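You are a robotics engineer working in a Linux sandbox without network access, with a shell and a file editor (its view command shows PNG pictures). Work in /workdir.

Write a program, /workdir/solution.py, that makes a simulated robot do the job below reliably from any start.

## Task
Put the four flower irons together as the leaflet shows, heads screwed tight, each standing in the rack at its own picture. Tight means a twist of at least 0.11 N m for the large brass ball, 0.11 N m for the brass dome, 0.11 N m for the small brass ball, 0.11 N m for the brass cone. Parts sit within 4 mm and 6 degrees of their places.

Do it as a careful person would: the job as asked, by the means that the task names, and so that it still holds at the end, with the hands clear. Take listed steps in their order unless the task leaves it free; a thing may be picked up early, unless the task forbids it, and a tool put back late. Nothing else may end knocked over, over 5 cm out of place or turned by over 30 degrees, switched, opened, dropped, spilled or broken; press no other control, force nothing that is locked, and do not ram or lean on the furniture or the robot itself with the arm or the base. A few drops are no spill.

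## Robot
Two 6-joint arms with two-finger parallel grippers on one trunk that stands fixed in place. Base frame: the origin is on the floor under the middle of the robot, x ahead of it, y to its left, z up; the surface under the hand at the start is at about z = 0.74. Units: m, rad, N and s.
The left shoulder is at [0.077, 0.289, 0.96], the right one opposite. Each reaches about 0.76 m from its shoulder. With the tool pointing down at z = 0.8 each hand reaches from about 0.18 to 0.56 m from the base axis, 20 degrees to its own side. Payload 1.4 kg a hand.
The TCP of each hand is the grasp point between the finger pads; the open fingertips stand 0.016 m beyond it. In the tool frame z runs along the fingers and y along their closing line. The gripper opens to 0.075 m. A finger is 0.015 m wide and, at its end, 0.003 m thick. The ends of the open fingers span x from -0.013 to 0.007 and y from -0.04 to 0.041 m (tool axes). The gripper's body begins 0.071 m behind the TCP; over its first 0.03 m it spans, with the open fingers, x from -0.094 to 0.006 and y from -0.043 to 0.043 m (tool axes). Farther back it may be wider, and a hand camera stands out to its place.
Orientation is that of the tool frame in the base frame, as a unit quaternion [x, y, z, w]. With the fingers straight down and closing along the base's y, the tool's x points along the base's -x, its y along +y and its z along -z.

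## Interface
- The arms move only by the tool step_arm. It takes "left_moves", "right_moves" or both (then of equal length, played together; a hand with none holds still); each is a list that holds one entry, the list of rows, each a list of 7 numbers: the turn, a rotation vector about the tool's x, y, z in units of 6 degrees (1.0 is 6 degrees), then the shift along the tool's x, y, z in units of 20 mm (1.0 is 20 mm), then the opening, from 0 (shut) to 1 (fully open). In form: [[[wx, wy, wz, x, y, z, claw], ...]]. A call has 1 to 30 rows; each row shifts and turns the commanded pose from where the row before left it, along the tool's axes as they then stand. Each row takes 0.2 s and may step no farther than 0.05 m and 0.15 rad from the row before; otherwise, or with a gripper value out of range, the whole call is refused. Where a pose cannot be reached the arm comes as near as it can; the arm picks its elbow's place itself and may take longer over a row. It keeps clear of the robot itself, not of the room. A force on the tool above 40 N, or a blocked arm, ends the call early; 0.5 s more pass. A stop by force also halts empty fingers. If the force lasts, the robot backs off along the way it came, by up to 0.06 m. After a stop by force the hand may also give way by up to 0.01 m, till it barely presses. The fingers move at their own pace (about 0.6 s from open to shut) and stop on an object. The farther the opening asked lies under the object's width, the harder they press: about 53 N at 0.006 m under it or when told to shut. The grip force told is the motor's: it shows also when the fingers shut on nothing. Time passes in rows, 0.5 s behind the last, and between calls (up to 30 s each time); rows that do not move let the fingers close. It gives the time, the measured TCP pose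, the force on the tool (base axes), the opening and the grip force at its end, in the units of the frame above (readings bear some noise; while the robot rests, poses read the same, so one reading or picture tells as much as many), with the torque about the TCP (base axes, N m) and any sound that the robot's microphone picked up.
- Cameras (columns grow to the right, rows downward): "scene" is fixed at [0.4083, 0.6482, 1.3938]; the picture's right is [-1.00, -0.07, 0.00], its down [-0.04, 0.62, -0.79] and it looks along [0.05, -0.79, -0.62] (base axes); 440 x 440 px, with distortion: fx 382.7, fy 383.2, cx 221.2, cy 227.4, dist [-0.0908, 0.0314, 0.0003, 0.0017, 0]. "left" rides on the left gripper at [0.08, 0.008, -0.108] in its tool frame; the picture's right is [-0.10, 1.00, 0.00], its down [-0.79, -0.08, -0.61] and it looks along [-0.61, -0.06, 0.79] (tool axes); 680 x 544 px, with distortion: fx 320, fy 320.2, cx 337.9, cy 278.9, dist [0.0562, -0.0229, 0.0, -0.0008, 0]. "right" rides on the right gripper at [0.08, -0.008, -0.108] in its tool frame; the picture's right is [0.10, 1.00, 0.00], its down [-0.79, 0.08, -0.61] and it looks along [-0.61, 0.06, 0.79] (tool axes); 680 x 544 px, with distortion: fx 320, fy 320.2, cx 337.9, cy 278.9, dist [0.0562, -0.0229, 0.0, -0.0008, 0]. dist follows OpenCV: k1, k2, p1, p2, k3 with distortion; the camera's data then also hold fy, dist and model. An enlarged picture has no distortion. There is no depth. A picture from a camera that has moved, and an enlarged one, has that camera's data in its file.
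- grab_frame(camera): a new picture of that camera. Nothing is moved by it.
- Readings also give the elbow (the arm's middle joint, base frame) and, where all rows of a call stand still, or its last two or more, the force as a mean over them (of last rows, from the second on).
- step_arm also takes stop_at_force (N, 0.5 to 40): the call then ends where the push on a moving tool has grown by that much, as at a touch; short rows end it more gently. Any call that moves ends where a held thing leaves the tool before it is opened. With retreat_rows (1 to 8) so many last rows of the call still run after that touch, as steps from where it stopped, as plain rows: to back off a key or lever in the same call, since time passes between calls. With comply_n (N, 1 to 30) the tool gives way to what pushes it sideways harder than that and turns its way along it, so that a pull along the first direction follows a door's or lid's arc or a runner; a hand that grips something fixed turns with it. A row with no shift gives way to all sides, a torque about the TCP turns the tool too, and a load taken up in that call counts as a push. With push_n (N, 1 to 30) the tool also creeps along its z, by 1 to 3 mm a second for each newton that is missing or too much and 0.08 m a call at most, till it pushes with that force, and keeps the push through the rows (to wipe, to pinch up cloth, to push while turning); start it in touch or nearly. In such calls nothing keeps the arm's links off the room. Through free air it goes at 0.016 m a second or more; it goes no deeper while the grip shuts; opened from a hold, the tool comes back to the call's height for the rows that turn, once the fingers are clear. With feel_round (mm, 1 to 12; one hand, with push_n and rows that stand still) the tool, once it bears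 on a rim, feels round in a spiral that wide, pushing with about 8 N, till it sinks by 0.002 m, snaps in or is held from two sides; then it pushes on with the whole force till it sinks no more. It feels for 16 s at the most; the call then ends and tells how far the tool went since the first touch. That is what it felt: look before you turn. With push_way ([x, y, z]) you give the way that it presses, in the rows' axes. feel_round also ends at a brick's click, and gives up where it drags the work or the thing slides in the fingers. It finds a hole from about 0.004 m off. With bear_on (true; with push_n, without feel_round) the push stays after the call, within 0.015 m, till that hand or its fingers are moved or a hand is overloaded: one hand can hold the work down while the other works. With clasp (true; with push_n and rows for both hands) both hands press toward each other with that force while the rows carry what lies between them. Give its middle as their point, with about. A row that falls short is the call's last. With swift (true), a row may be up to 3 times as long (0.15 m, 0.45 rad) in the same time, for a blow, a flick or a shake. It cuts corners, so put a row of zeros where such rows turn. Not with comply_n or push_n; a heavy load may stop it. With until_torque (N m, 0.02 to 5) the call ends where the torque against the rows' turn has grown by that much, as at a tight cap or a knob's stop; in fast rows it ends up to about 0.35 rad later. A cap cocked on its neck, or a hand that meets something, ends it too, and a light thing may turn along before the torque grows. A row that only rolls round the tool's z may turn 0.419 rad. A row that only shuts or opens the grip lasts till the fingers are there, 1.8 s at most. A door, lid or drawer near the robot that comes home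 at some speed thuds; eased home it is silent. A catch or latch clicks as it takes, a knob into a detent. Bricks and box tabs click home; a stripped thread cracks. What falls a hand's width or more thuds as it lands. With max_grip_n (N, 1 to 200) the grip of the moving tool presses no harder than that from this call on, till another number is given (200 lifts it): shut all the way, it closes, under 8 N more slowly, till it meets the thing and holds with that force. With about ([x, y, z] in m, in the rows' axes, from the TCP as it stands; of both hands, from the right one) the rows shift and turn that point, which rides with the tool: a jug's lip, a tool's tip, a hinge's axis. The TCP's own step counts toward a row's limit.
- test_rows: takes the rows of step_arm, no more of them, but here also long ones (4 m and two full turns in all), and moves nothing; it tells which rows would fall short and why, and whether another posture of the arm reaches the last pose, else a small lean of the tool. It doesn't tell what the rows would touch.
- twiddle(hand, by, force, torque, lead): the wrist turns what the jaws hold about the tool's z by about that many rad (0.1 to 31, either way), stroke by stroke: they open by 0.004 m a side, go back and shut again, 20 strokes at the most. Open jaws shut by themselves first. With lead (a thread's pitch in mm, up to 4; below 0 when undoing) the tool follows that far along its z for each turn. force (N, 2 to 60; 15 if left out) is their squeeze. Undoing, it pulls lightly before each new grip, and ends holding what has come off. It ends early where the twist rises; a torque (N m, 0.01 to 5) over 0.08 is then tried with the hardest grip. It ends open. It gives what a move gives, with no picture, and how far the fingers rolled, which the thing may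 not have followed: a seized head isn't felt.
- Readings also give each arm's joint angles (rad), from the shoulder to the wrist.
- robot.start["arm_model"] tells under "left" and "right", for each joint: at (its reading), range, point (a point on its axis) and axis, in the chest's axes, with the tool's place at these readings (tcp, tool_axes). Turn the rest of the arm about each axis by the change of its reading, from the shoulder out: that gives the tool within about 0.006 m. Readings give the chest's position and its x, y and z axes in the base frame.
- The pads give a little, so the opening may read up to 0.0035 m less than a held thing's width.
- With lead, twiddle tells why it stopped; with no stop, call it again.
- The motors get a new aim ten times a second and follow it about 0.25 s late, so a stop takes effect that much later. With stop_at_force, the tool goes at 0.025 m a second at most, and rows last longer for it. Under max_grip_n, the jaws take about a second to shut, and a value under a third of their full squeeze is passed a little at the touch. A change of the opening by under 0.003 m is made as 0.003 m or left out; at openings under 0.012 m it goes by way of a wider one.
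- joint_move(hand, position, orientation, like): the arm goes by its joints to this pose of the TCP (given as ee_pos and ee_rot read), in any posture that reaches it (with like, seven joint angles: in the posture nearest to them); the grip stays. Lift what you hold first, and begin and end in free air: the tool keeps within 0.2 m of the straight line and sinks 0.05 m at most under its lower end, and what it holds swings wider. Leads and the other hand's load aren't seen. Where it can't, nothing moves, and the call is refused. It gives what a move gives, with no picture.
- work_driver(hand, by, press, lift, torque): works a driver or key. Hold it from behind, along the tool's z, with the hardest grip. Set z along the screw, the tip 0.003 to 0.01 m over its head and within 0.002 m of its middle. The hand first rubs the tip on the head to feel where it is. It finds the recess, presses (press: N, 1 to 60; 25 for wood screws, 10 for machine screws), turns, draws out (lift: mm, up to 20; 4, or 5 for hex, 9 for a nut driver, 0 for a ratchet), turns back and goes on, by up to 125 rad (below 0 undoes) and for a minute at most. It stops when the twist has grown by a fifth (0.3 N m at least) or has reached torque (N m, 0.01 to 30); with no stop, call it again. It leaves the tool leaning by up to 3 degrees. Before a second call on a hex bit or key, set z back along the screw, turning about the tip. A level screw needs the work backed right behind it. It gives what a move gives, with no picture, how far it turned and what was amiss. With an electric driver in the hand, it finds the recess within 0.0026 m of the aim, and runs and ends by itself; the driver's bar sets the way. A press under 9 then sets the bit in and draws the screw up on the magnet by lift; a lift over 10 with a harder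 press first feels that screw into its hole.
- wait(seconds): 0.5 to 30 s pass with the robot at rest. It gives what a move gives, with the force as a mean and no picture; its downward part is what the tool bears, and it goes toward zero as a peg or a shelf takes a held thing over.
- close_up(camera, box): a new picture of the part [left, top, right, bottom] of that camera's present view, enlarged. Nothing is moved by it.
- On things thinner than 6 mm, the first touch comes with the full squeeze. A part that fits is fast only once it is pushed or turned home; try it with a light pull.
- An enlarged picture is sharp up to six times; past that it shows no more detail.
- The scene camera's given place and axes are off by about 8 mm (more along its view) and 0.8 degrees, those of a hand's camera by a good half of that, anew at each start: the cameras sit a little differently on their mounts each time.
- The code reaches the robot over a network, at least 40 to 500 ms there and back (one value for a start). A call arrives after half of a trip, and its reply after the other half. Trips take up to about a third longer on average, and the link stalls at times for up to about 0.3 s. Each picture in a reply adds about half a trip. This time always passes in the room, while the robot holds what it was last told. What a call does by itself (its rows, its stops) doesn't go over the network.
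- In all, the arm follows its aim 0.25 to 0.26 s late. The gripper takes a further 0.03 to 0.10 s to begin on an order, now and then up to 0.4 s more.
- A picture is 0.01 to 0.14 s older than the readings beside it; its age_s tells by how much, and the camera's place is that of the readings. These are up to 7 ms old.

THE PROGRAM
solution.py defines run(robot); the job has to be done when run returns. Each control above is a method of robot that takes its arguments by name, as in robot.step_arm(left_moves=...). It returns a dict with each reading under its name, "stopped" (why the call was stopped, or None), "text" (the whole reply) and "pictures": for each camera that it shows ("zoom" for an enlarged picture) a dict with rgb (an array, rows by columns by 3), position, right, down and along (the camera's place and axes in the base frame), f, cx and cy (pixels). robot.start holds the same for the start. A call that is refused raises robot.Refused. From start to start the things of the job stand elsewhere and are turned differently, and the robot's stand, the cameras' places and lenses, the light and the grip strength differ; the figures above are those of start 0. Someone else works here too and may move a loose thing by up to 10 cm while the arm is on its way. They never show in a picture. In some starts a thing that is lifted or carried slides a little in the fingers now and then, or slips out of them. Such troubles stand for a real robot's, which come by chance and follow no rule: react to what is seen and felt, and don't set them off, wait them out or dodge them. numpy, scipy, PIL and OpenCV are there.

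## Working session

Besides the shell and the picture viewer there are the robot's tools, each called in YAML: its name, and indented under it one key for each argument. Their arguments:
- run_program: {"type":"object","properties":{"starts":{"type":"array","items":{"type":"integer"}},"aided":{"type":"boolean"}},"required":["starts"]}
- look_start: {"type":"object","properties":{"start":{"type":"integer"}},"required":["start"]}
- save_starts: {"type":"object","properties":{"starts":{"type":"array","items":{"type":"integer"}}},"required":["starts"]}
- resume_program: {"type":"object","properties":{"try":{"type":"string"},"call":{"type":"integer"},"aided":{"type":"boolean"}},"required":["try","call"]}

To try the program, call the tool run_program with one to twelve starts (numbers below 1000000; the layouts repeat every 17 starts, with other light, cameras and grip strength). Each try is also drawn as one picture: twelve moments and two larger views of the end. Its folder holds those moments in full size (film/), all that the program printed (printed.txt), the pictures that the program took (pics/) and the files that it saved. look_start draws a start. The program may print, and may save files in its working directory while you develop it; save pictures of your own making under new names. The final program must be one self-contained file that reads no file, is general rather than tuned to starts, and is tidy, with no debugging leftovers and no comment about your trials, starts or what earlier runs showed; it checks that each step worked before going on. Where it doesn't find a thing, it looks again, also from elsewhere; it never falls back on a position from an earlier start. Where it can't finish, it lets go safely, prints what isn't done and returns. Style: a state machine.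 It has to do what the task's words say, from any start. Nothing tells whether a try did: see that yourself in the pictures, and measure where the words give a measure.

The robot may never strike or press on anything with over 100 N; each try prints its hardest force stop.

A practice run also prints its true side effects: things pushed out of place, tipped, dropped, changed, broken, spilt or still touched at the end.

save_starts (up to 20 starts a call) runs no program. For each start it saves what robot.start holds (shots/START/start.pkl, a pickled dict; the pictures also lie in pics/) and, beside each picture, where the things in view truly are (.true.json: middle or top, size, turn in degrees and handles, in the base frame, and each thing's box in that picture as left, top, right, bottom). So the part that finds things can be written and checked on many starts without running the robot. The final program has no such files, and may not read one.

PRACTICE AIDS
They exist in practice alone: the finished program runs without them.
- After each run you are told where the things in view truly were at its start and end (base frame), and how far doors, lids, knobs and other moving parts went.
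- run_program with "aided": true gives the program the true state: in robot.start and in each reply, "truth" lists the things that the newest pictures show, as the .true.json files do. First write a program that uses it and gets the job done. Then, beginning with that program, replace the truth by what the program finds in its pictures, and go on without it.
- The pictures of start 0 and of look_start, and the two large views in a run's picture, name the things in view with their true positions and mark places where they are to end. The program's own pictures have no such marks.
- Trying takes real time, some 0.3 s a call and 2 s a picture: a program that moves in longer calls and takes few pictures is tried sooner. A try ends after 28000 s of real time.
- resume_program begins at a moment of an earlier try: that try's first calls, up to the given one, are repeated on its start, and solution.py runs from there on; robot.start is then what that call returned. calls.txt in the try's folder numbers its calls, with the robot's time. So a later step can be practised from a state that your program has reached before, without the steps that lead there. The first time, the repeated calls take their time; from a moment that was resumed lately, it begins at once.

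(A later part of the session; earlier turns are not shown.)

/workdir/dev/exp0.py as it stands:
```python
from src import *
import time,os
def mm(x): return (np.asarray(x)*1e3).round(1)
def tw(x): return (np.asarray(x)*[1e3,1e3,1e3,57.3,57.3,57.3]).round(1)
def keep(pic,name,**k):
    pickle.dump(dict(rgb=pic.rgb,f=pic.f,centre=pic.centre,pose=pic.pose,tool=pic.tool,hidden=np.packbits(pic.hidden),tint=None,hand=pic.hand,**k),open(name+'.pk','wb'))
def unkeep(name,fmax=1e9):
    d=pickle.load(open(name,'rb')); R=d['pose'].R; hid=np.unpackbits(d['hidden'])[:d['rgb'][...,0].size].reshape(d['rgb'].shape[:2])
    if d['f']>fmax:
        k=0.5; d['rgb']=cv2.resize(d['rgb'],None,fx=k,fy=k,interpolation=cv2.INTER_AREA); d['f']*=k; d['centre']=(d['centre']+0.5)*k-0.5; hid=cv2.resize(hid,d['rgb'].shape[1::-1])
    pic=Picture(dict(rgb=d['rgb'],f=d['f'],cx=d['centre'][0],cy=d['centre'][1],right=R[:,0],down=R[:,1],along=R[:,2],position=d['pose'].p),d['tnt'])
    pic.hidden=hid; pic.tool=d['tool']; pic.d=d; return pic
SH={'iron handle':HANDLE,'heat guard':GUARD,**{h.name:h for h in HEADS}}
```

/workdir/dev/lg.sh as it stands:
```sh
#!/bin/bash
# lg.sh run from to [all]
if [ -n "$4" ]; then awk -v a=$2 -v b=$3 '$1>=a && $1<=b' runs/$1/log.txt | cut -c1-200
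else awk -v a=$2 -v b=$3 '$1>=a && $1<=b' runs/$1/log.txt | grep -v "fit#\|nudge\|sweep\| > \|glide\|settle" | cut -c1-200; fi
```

View /workdir/m1.png

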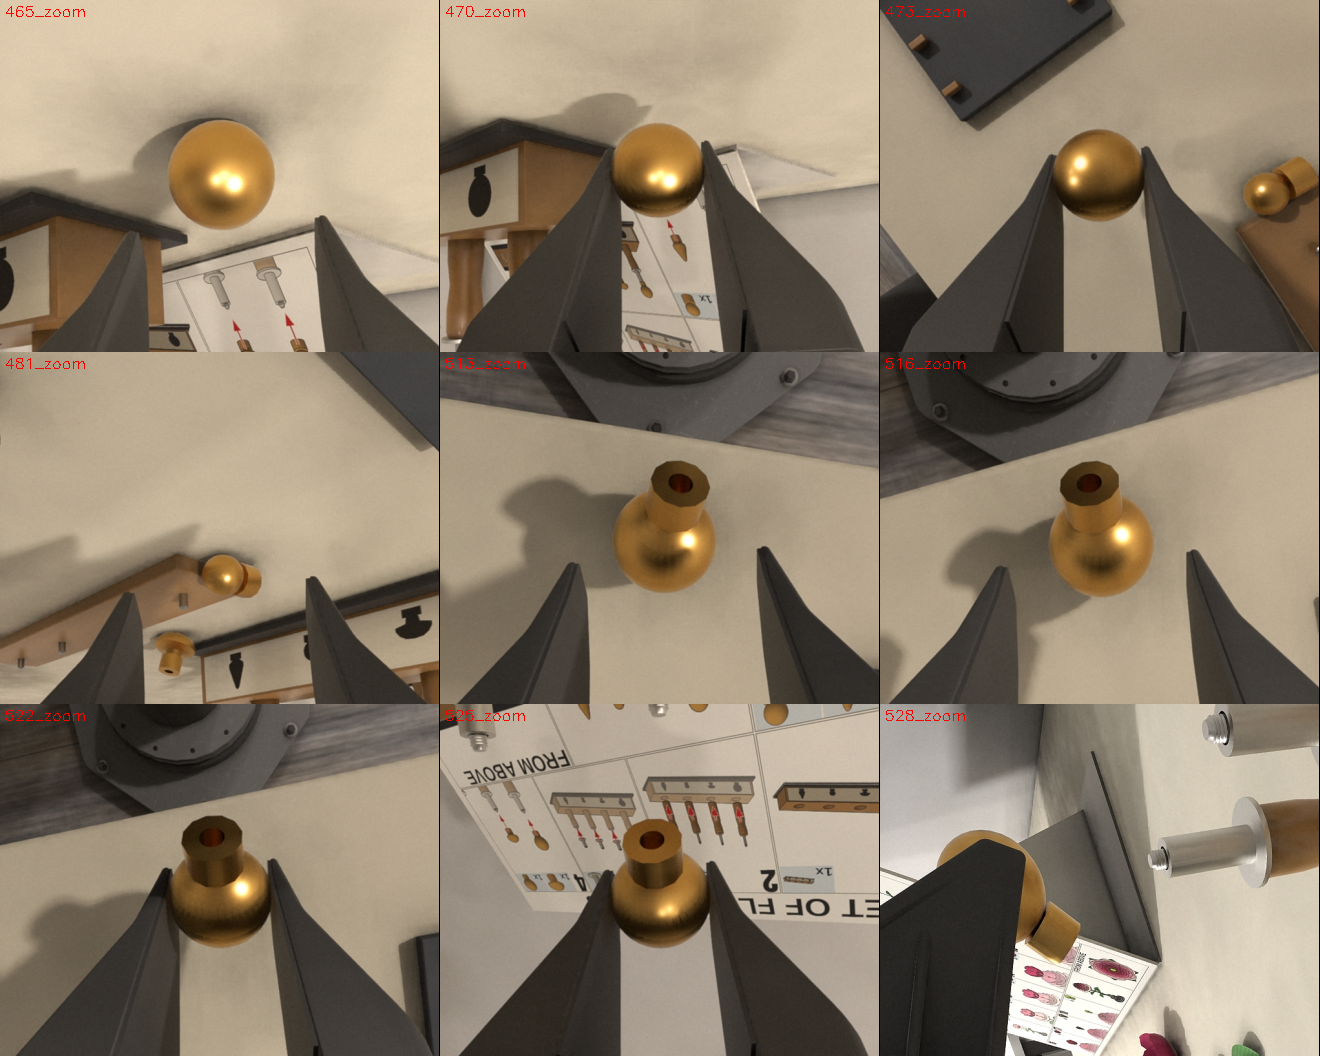

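```bash
cd /workdir && grep -H "leaving.*place \[" runs/03[3-9]*/log.txt runs/04*/log.txt | cut -c1-220; echo; grep -h "CHECK large" runs/044_start72/log.txt | cut -c1-200; echo; grep -H "plan setting.* tilt 0 " runs/03[3-9]*/log.txt runs/04*/log.txt | cut -c1-200
```

```text
runs/034_start21/log.txt: 557 1018.5   leaving right cost 9.7 brass dome mid [ 477.5 -104.6  774. ] tilt 161 head 7 tool [ 304.9 -285.4  764.2] tilt 32 az 91 place [ 305.  -298.   762.7]
runs/035_start29/log.txt: 105  188.0   leaving right cost 8.3 handle mid [390.6  69.6 780.4] tilt 91 head -3 tool [ 358.3 -323.4  762.4] tilt 8 az -45 place [ 315.9 -280.9  751.4]
runs/035_start29/log.txt: 461  801.5   leaving right cost 13.1 guard mid [ 511.8 -438.5  770.3] tilt 104 head 3 tool [ 369.6 -314.9  757.8] tilt 7 az -42 place [ 353.4 -298.4  754.1]
runs/035_start29/log.txt: 874 1662.2   leaving left cost 10.4 small brass ball mid [519.5  76.2 769.7] tilt 85 head 100 tool [394.7 -69.2 761.6] tilt 16 az -90 place [395.  -89.5 747.7]
runs/035_start29/log.txt:1057 2043.2   leaving right cost 10.6 handle mid [327.5  65.5 862.6] tilt 10 head 148 tool [ 365.  -377.   761.8] tilt 23 az 91 place [ 365.  -320.5  751.4]
runs/035_start32/log.txt: 190  297.8   leaving left cost 10.6 handle mid [453.5  46.2 778.4] tilt 91 head 4 tool [360.   38.2 761.4] tilt 4 az -91 place [360.   99.5 751.4]
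runs/035_start32/log.txt: 242  387.0   leaving right cost 10.2 handle mid [454.1 -10.7 776.3] tilt 91 head 3 tool [360.  -72.6 760.2] tilt 12 az 91 place [ 360.  -129.5  751.4]
runs/035_start32/log.txt: 713 1169.3   leaving right cost 10.4 brass dome mid [ 463.1 -266.8  786.5] tilt 164 head -10 tool [378.6 -96.7 761.5] tilt 41 az 43 place [ 370.8 -104.2  762.7]
runs/036_start18/log.txt: 374  654.8   leaving right cost 7.4 large brass ball mid [ 549.2 -232.4  774.3] tilt 73 head -129 tool [367.2 -72.5 774.7] tilt 30 az -40 place [370. -75. 740.]
runs/036_start18/log.txt: 752 1439.5   leaving right cost 12.3 small brass ball mid [ 591.2 -326.   769.4] tilt 86 head 153 tool [428.9  14.1 756.9] tilt 25 az 45 place [445.3  30.3 747.7]
runs/036_start23/log.txt: 365  688.6   leaving right cost 6.9 large brass ball mid [ 493.3 -126.7  774.9] tilt 74 head -173 tool [ 276.1 -279.3  774. ] tilt 30 az -100 place [ 275. -285.  740.]
runs/036_start24/log.txt: 976 1730.5   leaving left cost 12.2 handle mid [326.3 -72.6 872. ] tilt 11 head -150 tool [352.5  37.7 762.1] tilt 21 az 45 place [394.1  79.1 751.4]
runs/039_start52/log.txt: 452  734.0   leaving right cost 7.3 large brass ball mid [ 552.  -231.8  774.2] tilt 74 head -129 tool [370.6 -75.9 775. ] tilt 30 az -40 place [375. -80. 740.]
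runs/039_start52/log.txt: 868 1500.1   leaving right cost 10.8 small brass ball mid [ 591.3 -326.7  769.5] tilt 86 head 153 tool [295.  -16.7 761. ] tilt 16 az 89 place [295.    4.5 747.7]
runs/039_start54/log.txt: 198  332.4   leaving left cost 8.4 handle mid [581.    5.1 880.3] tilt 28 head -26 tool [308.6  47.7 781.5] tilt 8 az -42 place [270.9  84.1 751.4]
runs/039_start55/log.txt: 540  862.4   leaving left cost 13.7 guard mid [339.3 157.9 777. ] tilt 102 head -129 tool [455.  296.3 757.1] tilt 4 az 91 place [455.  321.5 754.1]
runs/039_start57/log.txt: 475  694.6   leaving right cost 12.5 guard mid [365.5 -58.4 770.2] tilt 103 head 15 tool [ 285.2 -147.   759.2] tilt 4 az -92 place [ 285.  -171.5  754.1]
runs/043_start39/log.txt:1061 2026.9   leaving right cost 10.5 brass cone mid [536.5 -79.4 933.3] tilt 0 head -82 tool [294.9  42.7 758.6] tilt 6 az 86 place [295.   61.1 749.1]
runs/043_start62/log.txt: 533  959.5   leaving right cost 7.2 large brass ball mid [ 549.9 -450.   775.3] tilt 73 head 147 tool [310.1 -95.9 772. ] tilt 30 az -90 place [ 310. -100.  740.]
runs/043_start63/log.txt:1234 2063.4   leaving left cost 12.7 small brass ball mid [518.3  77.  773. ] tilt 85 head 105 tool [395.  -67.6 756.2] tilt 15 az -94 place [395.  -89.5 747.7]
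runs/044_start65/log.txt: 971 1497.3   leaving right cost 10.1 brass dome mid [ 275.4 -208.4  778.1] tilt 161 head 80 tool [ 320.6 -109.8  761.7] tilt 23 az 47 place [ 310.8 -119.2  762.7]
runs/044_start66/log.txt: 188  361.6   leaving left cost 8.9 handle mid [453.3  51.7 776.6] tilt 91 head 4 tool [357.5 222.3 761.3] tilt 4 az 44 place [315.9 180.9 751.4]
runs/044_start66/log.txt: 237  454.4   leaving right cost 9.0 handle mid [457.7  -2.6 778.2] tilt 90 head 4 tool [ 397.2 -447.8  761.7] tilt 12 az 45 place [ 355.9 -489.1  751.4]
runs/044_start66/log.txt: 849 1611.2   leaving right cost 10.7 brass dome mid [ 432.1 -219.2  777.8] tilt 153 head 3 tool [ 329.7 -406.8  760.1] tilt 44 az -89 place [ 330.  -397.   762.7]
runs/044_start67/log.txt: 481  849.0   leaving right cost 8.8 large brass ball mid [ 629.3 -122.5  774.1] tilt 73 head 80 tool [344.2  69.3 761.2] tilt 38 az 44 place [330.7  55.7 748.1]
runs/044_start67/log.txt: 907 1700.6   leaving right cost 11.0 small brass ball mid [387.3  21.9 769.7] tilt 85 head -174 tool [305.   -5.5 758.2] tilt 5 az 93 place [305.   14.5 747.7]
runs/044_start67/log.txt:1336 2504.7   leaving right cost 8.4 handle mid [462.5 -21.2 802.3] tilt 74 head 17 tool [ 304.9 -170.   762. ] tilt 9 az 91 place [ 305.  -229.5  751.4]
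runs/044_start72/log.txt: 374  633.7   leaving left cost 13.0 guard mid [433.5  47.1 767.3] tilt 103 head -17 tool [310.4 -85.2 759. ] tilt 17 az -46 place [293.4 -68.4 754.1]
runs/044_start72/log.txt: 421  743.4   leaving left cost 7.2 large brass ball mid [515.8 244.7 776.8] tilt 74 head 149 tool [342.5  65.6 769.4] tilt 30 az 60 place [345.  70. 740.]
runs/044_start72/log.txt: 494  877.9   leaving left cost 9.0 large brass ball mid [544.9 125.9 931. ] tilt 26 head -20 tool [473.2 235.1 760.7] tilt 38 az 0 place [449.7 235.  748.1]
runs/044_start72/log.txt: 697 1327.5   leaving right cost 10.0 brass dome mid [ 478.1 -106.4  774.1] tilt 161 head -4 tool [ 300.6 -239.1  763.7] tilt 33 az -95 place [ 300.  -227.   762.7]
runs/044_start72/log.txt:1342 2564.3   leaving right cost 11.6 brass cone mid [ 615.3 -121.4  768.2] tilt 110 head 60 tool [305.  -88.8 758.5] tilt 40 az 90 place [305.  -99.9 756.3]

  95  164.9 CHECK large brass ball mid [514.9 245.7 754.5] tilt 73 head 149 err [-0.5  0.6  0.5] true tilt 73 yaw -31.0
 365  611.2 CHECK large brass ball mid [514.9 245.7 754.5] tilt 73 head 149 err [-0.5  0.6  0.5] true tilt 73 yaw -31.0
 459  821.5 CHECK large brass ball mid [261.9  51.  757.2] tilt 102 head 14 err [-2.  -2.5 -2.8] true tilt 135 yaw -34.0
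 904 1735.5 CHECK large brass ball mid [546.9 126.2 907.2] tilt 0 head 0 err [ 0.2 -0.   0.2] true tilt 0 yaw -159.0
1333 2518.3 CHECK large brass ball mid [546.9 126.2 907.2] tilt 0 head 0 err [ 0.2 -0.   0.2] true tilt 0 yaw -159.0
2018 3474.4 CHECK large brass ball mid [546.9 126.2 907.2] tilt 0 head 0 err [ 0.2 -0.   0.2] true tilt 0 yaw -159.0
2498 4065.3 CHECK large brass ball mid [546.9 126.2 907.2] tilt 0 head 0 err [ 0.2 -0.   0.2] true tilt 0 yaw -159.0

runs/035_start23/log.txt: 523 1016.3   plan setting the brass dome on right cost 1.8 brass dome mid [ 292.5 -371.4  754.8] tilt 0 head -64 tool [ 291.7 -369.7  761.8] tilt 40 az -64 place None
runs/035_start29/log.txt: 674 1240.8   plan setting the brass dome on right cost 2.7 brass dome mid [318.6 -14.8 755.2] tilt 0 head 124 tool [315.1 -19.4 766.8] tilt 40 az 54 place None
runs/036_start18/log.txt: 381  681.6   plan setting the large brass ball on left cost 0.5 large brass ball mid [369.2 -74.4 760.6] tilt 0 head -4 tool [368.  -72.9 768.3] tilt 40 az -50 place None
runs/036_start18/log.txt: 560 1048.4   plan setting the brass dome on left cost 1.5 brass dome mid [ 463.  -134.7  754.3] tilt 0 head 20 tool [ 459.2 -134.   763.6] tilt 40 az -10 place None
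runs/036_start24/log.txt: 579  991.8   plan setting the brass dome on right cost 1.5 brass dome mid [ 396.8 -343.7  754. ] tilt 0 head -14 tool [ 395.2 -342.2  760.7] tilt 50 az -44 place None
runs/036_start26/log.txt: 599 1096.0   plan setting the brass dome on right cost 1.0 brass dome mid [ 472.8 -362.2  754.4] tilt 0 head -23 tool [ 470.6 -361.7  761.1] tilt 50 az -13 place None
runs/036_start27/log.txt: 578  943.4   plan setting the brass dome on right cost 0.9 brass dome mid [ 532.9 -441.1  754.6] tilt 0 head -35 tool [ 530.7 -440.9  761.3] tilt 50 az -5 place None
runs/036_start28/log.txt: 615 1003.1   plan setting the brass dome on right cost 1.1 brass dome mid [ 592.4 -297.2  754. ] tilt 0 head -11 tool [ 590.1 -297.2  760.6] tilt 50 az -1 place None
runs/036_start28/log.txt:1074 1824.5   plan setting the brass cone on right cost 1.7 brass cone mid [ 533.7 -135.1  762. ] tilt 0 head 157 tool [ 531.2 -138.9  761.7] tilt 50 az 56 place None
runs/036_start31/log.txt: 462  835.8   plan setting the large brass ball on right cost 3.9 large brass ball mid [ 457.6 -432.6  754.8] tilt 80 head 28 tool [ 462.3 -430.2  758.7] tilt 0 az 28 place No
runs/039_start52/log.txt: 460  762.2   plan setting the large brass ball on left cost 0.5 large brass ball mid [375.3 -81.  761.6] tilt 0 head 107 tool [374.  -79.5 769.2] tilt 40 az -50 place None
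runs/039_start58/log.txt: 677 1114.0   plan setting the brass dome on right cost 1.5 brass dome mid [ 394.6 -344.3  754.9] tilt 0 head -8 tool [ 393.1 -342.6  761.6] tilt 50 az -48 place None
runs/043_start39/log.txt: 581 1092.1   plan setting the brass dome on left cost 1.1 brass dome mid [298.2 -92.4 754.9] tilt 0 head 93 tool [297.4 -90.6 761.9] tilt 40 az -67 place None
runs/043_start59/log.txt: 736 1158.2   plan setting the brass dome on left cost 1.9 brass dome mid [ 367.5 -156.2  754.8] tilt 0 head 78 tool [ 368.4 -154.   761.5] tilt 50 az -112 place None
runs/043_start62/log.txt: 542  990.7   plan setting the large brass ball on left cost 0.5 large brass ball mid [ 310.1 -100.4  763.5] tilt 0 head 91 tool [309.1 -98.6 771.1] tilt 40 az -60 place None
runs/043_start62/log.txt: 720 1361.5   plan setting the brass dome on right cost 1.1 brass dome mid [ 592.  -298.5  754. ] tilt 0 head -43 tool [ 589.7 -298.4  760.7] tilt 50 az -3 place None
runs/044_start65/log.txt: 931 1405.5   plan setting the brass dome on left cost 1.8 brass dome mid [ 270.9 -268.5  754.5] tilt 0 head -75 tool [ 271.5 -266.4  761.1] tilt 50 az -105 place None
runs/044_start66/log.txt: 800 1501.4   plan setting the brass dome on right cost 1.1 brass dome mid [ 465.1 -267.4  761.4] tilt 0 head -117 tool [ 462.8 -267.5  768. ] tilt 50 az 3 place None
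runs/044_start67/log.txt: 695 1283.0   plan setting the brass dome on right cost 1.6 brass dome mid [ 516.8 -187.3  753.8] tilt 0 head -34 tool [ 513.  -187.7  763.1] tilt 40 az 6 place None
runs/044_start68/log.txt: 695 1203.2   plan setting the brass dome on left cost 1.1 brass dome mid [500.4 -37.8 754.6] tilt 0 head -66 tool [498.2 -37.3 761.3] tilt 50 az -16 place None
runs/044_start72/log.txt: 428  774.4   plan setting the large brass ball on left cost 0.6 large brass ball mid [344.3  70.5 762.2] tilt 0 head -58 tool [342.9  71.7 769.9] tilt 40 az -40 place None
```

```bash
cd /workdir && cat dev/harness.py
```

```text
"""dev harness: runs the src program with logging patched in"""
import sys; sys.path.insert(0,'/workdir/dev')
import src
from exp0 import *
import traceback
LOG=[None]; T0=time.time(); ST={'n':0,'truth':None,'t':0,'pic':0,'job':None,'ov':0}
def say(*a):
    if LOG[0] is None: LOG[0]=open('log.txt','w')
    print('%4d %6.1f'%(ST['n'],ST['t']),*a,file=LOG[0],flush=True)
def wrap_method(cls,name):
    def deco(f):
        old=getattr(cls,name)
        def new(self,*a,**k): return f(old,self,*a,**k)
        setattr(cls,name,new); return f
    return deco
@wrap_method(Link,'call')
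def _(old,s,name,**k):
    r=old(s,name,**k); ST['n']+=1; ST['t']=r.get('time_s',ST['t'])
    if r.get('truth'):
        ST['truth']=r['truth']
    if name not in('grab_frame','close_up'):
        extra=[l for l in r['text'].split('\n') if not l.startswith(('left_','right_','chest','time_s','left joints','right joints','truth'))]
        if extra: say('  #',name,[x[:200] for x in extra])
    return r
def small(im,w=340): return cv2.resize(im,(w,int(w*im.shape[0]/im.shape[1])),interpolation=cv2.INTER_AREA)
@wrap_method(Arm,'develop')
def _(old,s,data):
    p=old(s,data); p.n=ST['n']; p.tnt=s.tint; p.wid=s.width
    if ST.get('keep'): pickle.dump(dict(jpg=cv2.imencode('.png',p.rgb)[1],f=p.f,centre=p.centre,pose=p.pose,tool=p.tool,hidden=np.packbits(p.hidden),hand=p.hand,tnt=s.tint,joints=p.joints,swing=p.swing,truth=ST['truth']),open('p%04d.pk'%p.n,'wb'))
    return p
@wrap_method(Finder,'sight')
def _(old,s,arm,picture,shape,guess,doubt,thing=None,tries=1500):
    F=old(s,arm,picture,shape,guess,doubt,thing,tries); ST['ov']+=1
    mid=lambda P:P@Pose(p=shape.middle)
    d=mid(F.pose).minus(mid(guess)); d[3:]=rotvec(turning(guess.axis,F.pose.axis)) if shape is not RACK else d[3:]
    say('    fit#%d %s %s sup %.2f seen %.2f'%(ST['ov'],arm.name[0],shape.name,F.support,F.seen),tw(d))
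    if ST.get('overlays',True):
        im=overlay(picture,[(shape,F.pose)],in_front=s.bench.screens(arm,picture.pose.p,guess.at(shape.middle),[thing]))
        cv2.putText(im,'%d %s %.2f'%(ST['ov'],shape.name,F.support),(5,530),0,0.8,(0,255,255),2)
        cv2.imwrite('f%04d.jpg'%ST['ov'],im,[cv2.IMWRITE_JPEG_QUALITY,85])
    return F
def describe(t):
    P=t.pose; return '%s mid %s tilt %.0f head %.0f'%(t.shape.name,mm(t.middle),angle_between(P.axis,UP)/DEG,heading(P.axis)/DEG)
CONST={**{('s',x.name):x for x in [RACK,HANDLE,GUARD,*HEADS]},**{('g',x.name):x.grips for x in [HANDLE,GUARD,*HEADS]},('g','iron'):IRON_GRIPS}
class Pk(pickle.Pickler):
    def persistent_id(s,o):
        for k,v in CONST.items():
            if o is v: return k
class Unpk(pickle.Unpickler):
    def persistent_load(s,k): return CONST[tuple(k)]
def save_state(job,name,**extra):
    link=job.bench.arms[0].link; r=link.robot; link.robot=None; link.readings.pop('pictures',None)
    with open(name,'wb') as f: Pk(f).dump((job,dict(n=ST['n'],ov=ST['ov'],ALL=dict(ALL),**extra)))
    link.robot=r
def load_state(name,robot=None):
    job,d=Unpk(open(name,'rb')).load(); ST['n']=d['n']; ST['ov']=d['ov']; ALL.update(d['ALL'])
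    for t in job.bench.things: t.turned=getattr(t,'turned',0.0)
    if not hasattr(job,'failures'): job.failures=__import__('collections').defaultdict(list)
    if job.planner and not hasattr(job.planner,'failures'): job.planner.failures=job.failures[job.step]
    if job.planner and not hasattr(job.planner,'earlier'): job.planner.earlier=0
    if not hasattr(job.finder,'scattered'): job.finder.scattered=job.finder.guard_down
    if job.planner and not hasattr(job.planner.seat,'inside'): job.planner.seat.inside=0.0055
    job.bench.link=job.bench.arms[0].link; job.bench.link.halted=getattr(job.bench.link,'halted',False)
    if robot:
        link=job.bench.arms[0].link; link.robot=robot; link.readings.update({k:v for k,v in robot.start.items() if k!='pictures'})
    return job,d

ALL={}
_old_call=Link.call
def _call(s,name,**k):
    r=_old_call(s,name,**k); note_truth(r.get('truth')); return r
Link.call=_call
def note_truth(T):
    for t in T or []:
        if t['name'] in SH or t['name']=='iron rack': ALL[(t['name'],round(t['centre'][0],2),round(t['centre'][1],2))]=t
def gauge(b):
    t=[t for t in ALL.values() if t['name']=='iron rack'][0]; P=b.rack.pose
    return P@Pose(spin(2,t['yaw']*DEG),t['centre'][:2]+[0.74]).inv()
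def check_things(b):
    G=gauge(b); say('gauge',tw(G.minus(Pose())))
    for x in b.things[1:]:
        c=[t for t in ALL.values() if SH.get(t['name']) is x.shape]
        t=min(c,key=lambda t:norm(G.at(t['centre'])-x.middle))
        say('CHECK',describe(x),'err',mm(x.middle-G.at(t['centre'])),'true tilt',t['tilt'],'yaw',t['yaw'])


class Stop(Exception): pass
def frc(a): return 'F',np.round(a.reading('force'),1),'T',np.round(a.reading('torque'),2),'w %.1f'%(a.width*1e3)
def state_wrapper(name):
    @wrap_method(Job,name)
    def _(old,s):
        ST['job']=s
        if name in('choose','screw','place','recover') and s.calibrated: save_state(s,'s%04d_%s.pkl'%(ST['n'],name),state=name.upper())
        say('STATE',name,'|',s.step,'| real %.0f'%(time.time()-T0))
        if ST.get('stop') and ST['stop'](s,name): raise Stop()
        try: r=old(s)
        except Trouble as e:
            say('TROUBLE',e,[(f.name,f.lineno) for f in traceback.extract_tb(e.__traceback__) if '/src/' in f.filename]); raise
        except Stop: raise
        except Exception: say('EXCEPTION',traceback.format_exc()); raise
        if name=='survey' and ALL:
            try: check_things(s.bench)
            except Exception as e: say('check failed',e)
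        if name=='choose' and r is State.PICK: say('  plan',s.step,show_move(s.move))
        return r
for _n in State.__members__:
    if _n!='DONE': state_wrapper(_n.lower())
def show_move(m):
    h=m.thing.pose.inv()@m.tool
    return '%s cost %.1f %s tool %s tilt %.0f az %.0f place %s'%(m.arm.name,m.cost,describe(m.thing),mm(m.tool.p),angle_between(m.tool.axis,-UP)/DEG,heading(m.tool.axis)/DEG,m.place and mm(m.place.p))
def held(t): return 'foot %s slant %.1f side %.1f'%(mm(t.offset.p),angle_between(t.offset.axis,-UP)/DEG,np.arcsin(t.offset.axis[1])/DEG)
@wrap_method(Planner,'leaving')
def _(old,s,*a):
    m=old(s,*a); say('  leaving',show_move(m)); return m
@wrap_method(Arm,'settle')
def _(old,s,goal,*a,**k):
    b=goal.minus(s.pose); r=old(s,goal,*a,**k); say('   settle',s.name[0],tw(b),'->',tw(goal.minus(s.pose)),*frc(s)); return r
@wrap_method(Arm,'nudge')
def _(old,s,goal,*a,**k):
    P=s.pose; r=old(s,goal,*a,**k); say('    nudge',s.name[0],'want',tw(goal.minus(P)),'got',tw(s.pose.minus(P)),*frc(s)[:2]); return r
@wrap_method(Arm,'glide')
def _(old,s,goal,*a,**k):
    P=s.pose; r=old(s,goal,*a,**k); say('    glide',s.name[0],'want',tw(goal.minus(P)),'miss',tw(goal.minus(s.pose)),*frc(s)[:2]); return r
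@wrap_method(Arm,'shut')
def _(old,s,f):
    r=old(s,f); say('   shut',s.name[0],'%.0f'%f,'got',s.reading('gripper_force'),*frc(s)); return r
@wrap_method(Arm,'sweep')
def _(old,s,c):
    r=old(s,c); say('   sweep',s.name[0],len(c),'to',mm(s.pose.p),'miss',tw(s.errors.pose(c[-1]).minus(s.pose))); return r
@wrap_method(Finder,'in_hand')
def _(old,s,arm,*a):
    r=old(s,arm,*a); say('   in hand',held(arm.load)); return r
def true_of(shape,near):
    c=[t for t in ST['truth'] or [] if SH.get(t['name']) is shape or (shape is RACK and t['name']=='iron rack')]
    return min(c,key=lambda t:norm(t['centre']-near),default=None)
@wrap_method(Finder,'measure')
def _(old,s,thing,seat):
    o,C,t=old(s,thing,seat); a,b=true_of(thing.shape,thing.middle),true_of(seat.bearer.shape,seat.bearer.middle); x=''
    if a and b:
        ref=np.array(b['centre'])+(spin(2,b['yaw']*DEG)@seat.point*[1,1,0] if seat.bearer.shape is RACK else 0)
        x='true mid-axis %s z %.1f tilt %s base tilt %s'%(mm(a['centre']-ref)[:2],a['centre'][2]*1e3,a['tilt'],b['tilt'])
    say('  MEASURE',mm(o),'sd',mm(np.sqrt(np.diag(C))),'tilt',(t/DEG).round(1)[:2],x); return o,C,t
for _c,_ns in((Handling,'approach grasp lift release set_down watch line_up lead_in mount withdraw'),(Screwing,'hold_up lean turn_tight'),(Finder,'check_rack check_seat find_again')):
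    for _n in _ns.split():
        def _mk(n):
            @wrap_method(_c,n)
            def _(old,s,*a,**k):
                say(' >',n); return old(s,*a,**k)
        _mk(_n)
@wrap_method(Screwing,'look')
def _(old,s,doubt):
    P=s.spot; got=[]; z=s.screwer.zoom
    s.screwer.zoom=lambda *a:(got.append(z(*a)),got[-1])[1]
    try: old(s,doubt)
    finally:
        del s.screwer.zoom; ST['ov']+=1
        if got and ST.get('overlays',True): cv2.imwrite('f%04d.jpg'%ST['ov'],overlay(got[0],[(s.head.shape,s.spot)]))
    a,b=true_of(s.head.shape,s.spot.p),true_of(HANDLE,s.iron.middle)
    say('   look#%d'%ST['ov'],'moved',mm(P.local(s.spot.p)),'true',a and (a['centre'],a['tilt'],a['yaw']),b and (b['centre'],b['tilt'],b['yaw']),a and b and 'dist %.1f'%(1e3*norm(np.array(a['centre'])-b['centre'])))
@wrap_method(Screwing,'twist')
def _(old,s):
    first=s.torque(); r=old(s)
    say('  TWIST %.3f first %.3f'%(r,first),'turn %.0f sum %.0f'%(s.stance[0]/DEG,s.head.turned/DEG),'scr %.3f hold %.3f'%(s.spot.axis@s.screwer.reading('torque'),-s.spot.axis@s.holder.reading('torque')),*frc(s.screwer)[:2],'w %.1f'%(s.screwer.width*1e3))
    return r
def main(robot,resume=None,**flags):
    ST.update(flags,record=True)
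    try:
        if robot.start['time_s']>1: resume=find_pickle(robot)
        if resume:
            job,d=load_state(resume,robot); job.run(State[d['state']])
        else: Job(robot).run()
    except Stop: say('stopped')
    except Exception: say(traceback.format_exc()); print(traceback.format_exc())
    say('END real %.0f'%(time.time()-T0))
def find_pickle(robot):
    t=robot.start['time_s']
    if ST.get('pickle'): return ST['pickle']
    for lg in sorted(glob.glob('/workdir/runs/*/log.txt'),reverse=True):
        for l in open(lg):
            w=l.split()
            if len(w)>3 and w[2]=='STATE' and -0.3<t-float(w[1])<6:
                f=os.path.dirname(lg)+'/s%04d_%s.pkl'%(int(w[0]),w[3])
                if os.path.exists(f):
                    r=Unpk(open(f,'rb')).load()[0].bench.arms[0].link.readings
                    if all(norm(np.array(r[k])-robot.start[k])<0.004 for k in('left_ee_pos','right_ee_pos') if k in robot.start): print('resumed',f); return f
    raise Exception('no pickle at %s'%t)
_fit=src.fit
def _rec(shape,guess,cov,pictures,in_front=(),tries=1500):
    F=_fit(shape,guess,cov,pictures,in_front,tries); p=pictures[0]
    if ST.get('record') and hasattr(p,'tnt') and not isinstance(shape,Fingers):
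        with open('fits.pkl','ab') as f: Pk(f).dump(dict(shape=shape,guess=guess,cov=cov,front=in_front,tries=tries,n=p.n,ov=ST['ov']+1,told=p.told,f=p.f,centre=p.centre,pose=p.pose,tool=p.tool,tint=p.tnt,width=p.wid,hand=p.hand,out=F.pose,support=F.support,step=ST['job'].step))
    return F
src.fit=_rec
def load_fits(run):
    out=[]
    with open('/workdir/runs/%s/fits.pkl'%run,'rb') as f:
        while True:
            try: out.append(Unpk(f).load())
            except EOFError: break
    idx={}
    for j in glob.glob('/workdir/runs/%s/pics/*.json'%run):
        d=json.load(open(j)); idx[(*d['position'],d['f'],d['cx'])]=j[:-4]+'png'
    for d in out: d['file']=idx.get((*d['told'].p,d['f'],d['centre'][0])); d['run']=run
    return out
def fit_picture(d):
    p=loadpic(d['file'],d['tint']); p.pose,p.tool=d['pose'],d['tool']; p.hidden|=Fingers(d['width']).shadow(p,p.tool); return p
```

```bash
cd /workdir && dev/lg.sh 036_start23 365 420 | head -30; echo; dev/lg.sh 044_start72 482 560 | grep -v "MEASURE\|in hand\|CHECK" | head -30
```

```text
 365  688.6    in hand foot [-12.    0.1  32.4] slant 30.0 side -0.0
 365  688.6 STATE place | setting the large brass ball on | real 630
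 365  688.6   leaving right cost 6.9 large brass ball mid [ 493.3 -126.7  774.9] tilt 74 head -173 tool [ 276.1 -279.3  774. ] tilt 30 az -100 place [ 275. -285.  740.]
 367  703.2    in hand foot [-12.1   0.2  32.6] slant 30.0 side 0.0
 372  712.6 STATE choose | setting the large brass ball on | real 650
 373  716.6   plan setting the large brass ball on left cost 0.5 large brass ball mid [ 274.  -286.6  762. ] tilt 1 head 30 tool [ 273.7 -284.3  769.3] tilt 50 az -81 place None
 373  716.6 STATE pick | setting the large brass ball on | real 652
 382  734.7    shut l 30 got 27.0 F [ 1.3 -2.8 -0.6] T [-0.02  0.02  0.01] w 30.7
 384  738.1    in hand foot [18.9 -0.  17.4] slant 46.6 side 0.3
 384  738.1 STATE place | setting the large brass ball on | real 663
 384  738.1   leaving left cost 0.2 large brass ball mid [ 275.4 -290.1  784.6] tilt 3 head 96 tool [511.1 -36.7 915.7] tilt 47 az -38 place None
 386  743.7    in hand foot [19.7  0.3 16.4] slant 49.7 side -0.4
 388  747.5    in hand foot [19.8  0.4 16.4] slant 50.0 side -0.5
 389  747.5   MEASURE [-2.1 -5.  17.5] sd [0.1 0.1 0.1] tilt [-2.4 -1.9] true mid-axis [-2. -5.] z 931.0 tilt 3 base tilt 0
 391  750.9    in hand foot [19.8  0.3 16.5] slant 49.9 side -0.3
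 392  750.9   MEASURE [ 0.7 -0.9  7.4] sd [0.1 0.1 0.1] tilt [0.1 0.1] true mid-axis [1. 0.] z 921.0 tilt 1 base tilt 0
 394  754.4    in hand foot [19.6  0.3 16.6] slant 49.3 side -0.4
 395  754.4   MEASURE [1.  0.3 0.7] sd [0.1 0.1 0.1] tilt [0.6 0.6] true mid-axis [1. 1.] z 914.0 tilt 1 base tilt 0
 397  757.3    in hand foot [19.8  0.2 16.4] slant 49.9 side -0.1
 398  757.3   MEASURE [ 0.2 -0.3 -1.9] sd [0.1 0.1 0.1] tilt [0.6 0.2] true mid-axis [0. 1.] z 911.0 tilt 0 base tilt 0
 403  765.0   MEASURE [ 0.2 -0.2 -2. ] sd [0.1 0.1 0.1] tilt [-0.1 -0.3] true mid-axis [0. 0.] z 911.0 tilt 0 base tilt 0
 403  765.0 STATE choose | setting the large brass ball on | real 697
 405  773.6   plan screwing the large brass ball tight left cost 2.8 handle mid [511.  -36.4 822. ] tilt 0 head 0 tool [501.1 -31.1 816.6] tilt 70 az -28 place None
 405  773.6 STATE pick | screwing the large brass ball tight | real 699
 411  786.9    shut l 25 got 20.6 F [ 0.3 -1.4 -0.1] T [-0.06 -0.02 -0.03] w 21.8
 413  792.8    in hand foot [55.8  0.  30.7] slant 68.9 side 0.1
 413  792.8 STATE screw | screwing the large brass ball tight | real 715
 415  798.5    shut l 200 got 58.9 F [-0.3  0.6 -0.7] T [ 0.01  0.01 -0.02] w 21.8
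 416  798.5    in hand foot [55.7  0.  31.4] slant 69.1 side 0.1
 419  803.4    look#296 moved [-0.5 -1.   0.7] true ([0.31, -0.082, 0.947], 11, 96.0) ([0.324, -0.072, 0.859], 11, -135.0) dist 89.7

 494  877.9 STATE place | setting the large brass ball on | real 739
 494  877.9   leaving left cost 9.0 large brass ball mid [544.9 125.9 931. ] tilt 26 head -20 tool [473.2 235.1 760.7] tilt 38 az 0 place [449.7 235.  748.1]
 502  908.2 STATE choose | setting the large brass ball on | real 775
 503  911.1   plan setting the large brass ball on left cost 1.9 large brass ball mid [470.3 234.3 754.2] tilt 73 head -0 tool [474.7 234.3 761.8] tilt 7 az -1 place None
 503  911.1 STATE pick | setting the large brass ball on | real 777
 510  922.8    shut l 30 got 27.8 F [ 2.2 -0.3  0.3] T [0.   0.   0.01] w 30.7
 512  925.8 STATE place | setting the large brass ball on | real 787
 512  925.8   leaving left cost 0.4 large brass ball mid [468.9 233.3 775.4] tilt 73 head -1 tool [540.9 126.6 918.3] tilt 80 az -4 place None
 532  955.5 STATE choose | setting the large brass ball on | real 825
 534  965.5   plan screwing the large brass ball tight right cost 2.9 handle mid [546.9 126.2 822. ] tilt 0 head 0 tool [536.3 122.1 816.6] tilt 70 az 21 place None
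 534  965.5 STATE pick | screwing the large brass ball tight | real 829
 541  980.0    shut r 25 got 20.6 F [-0.1 -0.3 -0.2] T [ 0.04 -0.06 -0.04] w 21.6
 543  985.5 STATE screw | screwing the large brass ball tight | real 847
 545  990.5    shut r 200 got 55.2 F [ 0.1  1.6 -2.9] T [0.01 0.01 0.04] w 21.6
 549  994.9    look#369 moved [ 0.6  1.7 -0.8] true ([0.33, 0.077, 0.942], 11, -134.0) ([0.342, 0.066, 0.854], 11, -58.0) dist 89.5
 551  998.6    look#370 moved [ 0.4 -0.6  0.3] true ([0.33, 0.077, 0.942], 11, -134.0) ([0.342, 0.066, 0.854], 11, -58.0) dist 89.5
 553 1000.9    look#371 moved [ 0.2  0.2 -0.4] true ([0.33, 0.077, 0.942], 11, -134.0) ([0.342, 0.066, 0.854], 11, -58.0) dist 89.5
 555 1004.9    shut l 15 got 11.6 F [0.2 0.5 0.9] T [ 0.03  0.01 -0.01] w 29.9
 556 1006.0    shut r 12 got 12.8 F [ 0.  -0.2 -2.9] T [ 0.1  -0.07  0.03] w 21.8
 559 1011.2    shut r 200 got 52.6 F [-0.3  0.7 -2.2] T [-0.1   0.06  0.  ] w 21.3
```

```bash
cd /workdir && cat src/e*.py | sed -n 1,228p
```

```text
# ---------------------------------------------------------------- the arms

class Link:
    """The robot's calls, and its newest readings."""

    def __init__(self, robot):
        self.robot, self.readings, self.halted = robot, dict(robot.start), False

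    def call(self, name, **arguments):
        try:
            reply = getattr(self.robot, name)(**arguments)
        except self.robot.Refused as refusal:
            raise Trouble(f"{name} was refused: {refusal}") from None
        self.readings.update(reply)
        return reply


class Arm:
    """One arm: moves its tool to true poses, works its fingers and takes its pictures."""

    OPEN, LINK_BALLS = 0.075, 8
    BAND = np.array([2.0, 5.5, 3.0, 3.0, 3.0, 3.5]) * 1e-3
    STIFFNESS = np.array([80, 80, 80, 10, 10, 10])
    FINGER = MM * np.array([(x, r, z, r) for z, r, xs in (
        (14, 2, (5, 0, -4)), (8, 2.5, (5, -3, -11)), (0, 3, (4, -7, -18)), (-10, 4, (3, -12, -27)),
        (-22, 5.5, (2, -18, -38)), (-36, 8, (-1, -26, -52)), (-52, 12, (-5, -30, -55, -82))) for x in xs])
    BODY = MM * np.array([(x, y, -73.5, 14) for x in (-82, -57, -31, -6) for y in (-32, -11, 11, 32)]
                         + [(-44, 0, z, 31) for z in (-110, -135, -160, -185)]
                         + [(86, 0, -118, 20), (50, 0, -130, 12), (15, 0, -135, 12)])

    def __init__(self, link, name):
        self.link, self.name, self.side = link, name, 1 if name == "left" else -1
        self.chain = Chain(link.readings["arm_model"][name], np.array(link.readings["chest position"]))
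        self.errors = Errors(self.chain)
        self.q, self.swing = self.chain.angles(self.reading("joint angles")), 0.0
        self.aim, self.slack, self.claw = self.q, np.zeros(6), 1.0
        self.riders, self.weight = [], 0.0
        self.update()
        self.find_fingers(link.readings["pictures"][name])

    def reading(self, what):
        return self.link.readings[f"{self.name}_{what}"]

    def update(self):
        q = self.chain.angles(self.reading("joint angles"))
        told = self.chain.pose(q).p
        q = q + np.linalg.pinv(self.chain.twists(q, told)[:3]) @ (self.reading("ee_pos") - told)
        self.swing = float(np.clip(self.swing + (q[0] - self.q[0]) / (0.1 * DEG), -1, 1))
        self.q = q

    @property
    def pose(self):
        return self.errors.pose(self.q, self.swing)

    @property
    def width(self):
        return self.reading("grip_width")

    @property
    def load(self):
        return self.riders[0] if self.riders else None

    def holds(self, width):
        return -4 * MM < self.width - width < 2.5 * MM

    def bulk(self, q, width):
        """Centres and radii of balls that fill the arm at these readings, those of the long links last."""
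        finger = self.FINGER + [0, width / 2, 0, 0]
        hand = np.r_[finger, finger * [1, -1, 1, 1], self.BODY]
        _, points, axes = self.chain.frames(q)
        shoulder, elbow, wrist, centre = (points[..., k, :] for k in (1, 2, 3, 4))
        links = [centre - 0.062 * axes[..., 4, :], centre, wrist]
        links += [elbow + share * (wrist - elbow) for share in (0.8, 0.6, 0.4, 0.2, 0)]
        links += [elbow + share * (shoulder - elbow) for share in (0.25, 0.5)]
        centres = np.concatenate([self.errors.pose(q).each(hand[:, :3]), np.stack(links, -2)], -2)
        return centres, np.r_[hand[:, 3], 0.033, 0.033, np.full(self.LINK_BALLS, 0.042)]

    def droop(self, q):
        """How far the load's weight pulls the soft joints from their command."""
        tool, points, axes = self.chain.frames(q)
        return self.weight * np.cross(axes, tool.p[..., None, :] - points)[..., 2] / self.STIFFNESS

    def play(self, path, **options):
        """Take the command along a path of joint readings, and let the arm come to rest."""
        path = np.r_[[self.aim], path, path[-1:]]
        poses = self.chain.pose(path)
        steps = poses[:-1].inv() @ poses[1:]
        rows = np.c_[rotvec(steps.R) / (6 * DEG), steps.p / 0.02, np.full(len(path) - 1, self.claw)]
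        for first in range(0, len(rows), 30):
            reply = self.link.call("step_arm", **{f"{self.name}_moves": [rows[first:first + 30].tolist()]}, **options)
            self.update()
            if reply["stopped"] or "out of reach" in reply["text"]:
                self.link.halted = True
                raise Trouble(reply["stopped"] or f"the {self.name} hand fell short")
        for change in np.diff(path, axis=0):
            self.slack = np.clip(self.slack + change, -self.BAND, self.BAND)
        self.aim = path[-1]

    def regain(self):
        """A halt changes the commands of both arms: give this one a known command again, where it is."""
        self.update()
        self.aim, self.slack = self.q + self.droop(self.q), np.zeros(6)
        tool = self.chain.pose(self.aim)
        with suppress(Trouble):
            self.link.call("joint_move", hand=self.name, position=tool.p.tolist(), like=self.reading("joint angles"),
                           orientation=Rotation.from_matrix(tool.R).as_quat().tolist())
        self.update()

    def paced(self, path, pace, turn):
        """A dense path thinned to rows of at most this shift and turn, eased at both ends."""
        poses = self.chain.pose(path)
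        steps = poses[:-1].inv() @ poses[1:]
        cost = np.maximum(np.linalg.norm(steps.p, axis=1) / pace, np.linalg.norm(rotvec(steps.R), axis=1) / turn)
        run = np.r_[0, np.cumsum(np.maximum(cost, np.abs(np.diff(path, axis=0)).max(1) / 0.2) + 1e-9)]
        count = int(np.ceil(run[-1]))
        lengths = np.r_[0.3, 0.7, np.ones(count - 2), 0.7, 0.3] if count > 2 else np.ones(count)
        marks = np.cumsum(lengths) / lengths.sum() * run[-1]
        return np.array([np.interp(marks, run, column) for column in path.T]).T

    def sweep(self, corners):
        """Move the joints in straight lines through these readings; more gently with a load."""
        goal, corners = self.errors.pose(corners[-1]), np.r_[[self.aim], corners + self.droop(corners)]
        pace, turn = (0.025, 0.10) if self.load else (0.04, 0.135)
        self.play(np.concatenate([self.paced(np.linspace(a, b, 40), pace, turn) for a, b in zip(corners, corners[1:])]))
        if norm(goal.p - self.pose.p) > 0.02:
            self.link.halted = True
            raise Trouble(f"something holds the {self.name} hand back")

    def reaches(self, goal):
        room = self.errors.solve(stack([self.pose, goal]))[1]
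        return room[1] >= min(room[0], 0.005)

    def readings_for(self, poses):
        path, room = self.errors.solve(stack(poses))
        if room[1:].min() < min(room[0], 0.005):
            raise Trouble(f"the {self.name} hand cannot reach there")
        return path

    def follow(self, poses, pace=0.02, turn=0.13):
        """Move the tool through true poses, the command leading by the joints' friction."""
        path, slack, commands = self.readings_for(poses), self.slack, [self.aim]
        for change, q in zip(np.diff(path, axis=0), path[1:]):
            slack = np.clip(slack + 2 * change, -self.BAND, self.BAND)
            commands.append(q + slack + self.droop(q))
        self.play(self.paced(np.array(commands), pace, turn))

    def glide(self, goal, pace=0.008):
        """Move the tool in a straight line to a true pose."""
        start = self.pose
        self.follow([start.towards(goal, share) for share in np.linspace(0, 1, 12)], pace, 0.08)

    def nudge(self, goal, pace=0.004):
        """Move the command by as much as the tool is from a near goal, taking up the joints' slack."""
        start, shares = self.pose, np.linspace(0, 1, 8)
        path = self.readings_for([start.towards(goal, share) for share in shares])
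        change = path[-1] - path[0]
        take_up = np.clip(np.abs(change) / 1.5e-3, 0, 1) ** 2 * (self.BAND * np.sign(change) - self.slack)
        path = path + self.droop(path)
        commands = self.aim + path - path[0] + 0.7 * np.outer(np.minimum(2 * shares, 1), take_up)
        self.play(self.paced(commands, pace, 0.04))

    def settle(self, goal, within=1.2 * MM, tries=4):
        """Correct the tool till it is read at the goal; tells how far off it still is."""
        for attempt in range(tries):
            miss = goal.minus(self.pose)
            if norm(miss[:3]) < within * (1 + 0.3 * attempt) and norm(miss[3:]) < 1.2 * DEG:
                break
            self.nudge(goal)
        return norm(goal.p - self.pose.p)

    def bear(self, weight):
        """Take up a weight from what it rests on, or hand it over."""
        before = self.droop(self.q)
        self.weight, slack = weight, self.slack
        self.play(self.paced(np.linspace(self.aim, self.aim + self.droop(self.q) - before, 4), 0.006, 0.04))
        self.slack = slack

    def open(self, width):
        self.claw = float(np.clip(width / self.OPEN, 0, 1))
        self.play([self.aim])

    def shut(self, force):
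        self.claw = 0.0
        self.play([self.aim], max_grip_n=force)

    def develop(self, data):
        """A picture, placed by the newest readings and the calibration."""
        picture = Picture(data, self.tint)
        self.update()
        picture.hand, picture.joints, picture.swing, picture.tool = self.name, self.q, self.swing, self.pose
        picture.pose = picture.tool @ self.lens
        picture.hidden |= Fingers(self.width).shadow(picture, picture.tool)
        return picture

    def look(self):
        return self.develop(self.link.call("grab_frame", camera=self.name)["pictures"][self.name])

    def zoom(self, points, margin):
        """An enlarged picture that holds these points with a margin (m) round them."""
        local = (self.pose @ self.lens).local(points)
        depth = np.maximum(local[:, 2:], 0.03)
        uv = np.clip(local[:, :2] / depth * self.focal + self.centre, 0, self.size)
        half = np.ptp(uv, axis=0) / 2 + margin * self.focal / depth.min()
        least = max(1 / 6, 0.2 * MM * self.focal / depth.min())
        half = np.clip((half / self.centre).max(), least, 0.95) * self.size / 2
        middle = np.clip((uv.min(0) + uv.max(0)) / 2, half, self.size - half)
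        box = np.rint(np.r_[middle - half, middle + half]).tolist()
        return self.develop(self.link.call("close_up", camera=self.name, box=box)["pictures"]["zoom"])

    def sees(self, cameras, points):
        """Which points each of these camera poses has in the part of its picture that is free of the fingers."""
        local = cameras.inv().each(points)
        uv = local[..., :2] / np.maximum(local[..., 2:], 1e-3) * self.focal + self.centre
        return np.all((uv > [0.08, 0.05] * self.size) & (uv < [0.92, 0.40] * self.size), -1)

    def find_fingers(self, data):
        """Learn the picture's tint, and where the camera sits, from the open fingers."""
        colours = log_colours(np.ascontiguousarray(data["rgb"]), 1)
        rows, cols = colours.shape[:2]
        body = colours[int(0.82 * rows):int(0.95 * rows), int(0.3 * cols):int(0.7 * cols), 1:]
        self.tint = np.median(body, (0, 1)) + [0.13, 0.035]
        picture = Picture(data, self.tint)
        picture.pose = self.chain.pose(self.q).inv() @ picture.told
        found = fit(Fingers(self.width), Pose(), spread(4 * MM, 0.4 * DEG), [picture], tries=3000)
        self.lens = found.pose.inv() @ picture.pose
        self.focal, self.centre, self.size = picture.f, picture.centre, picture.size
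```

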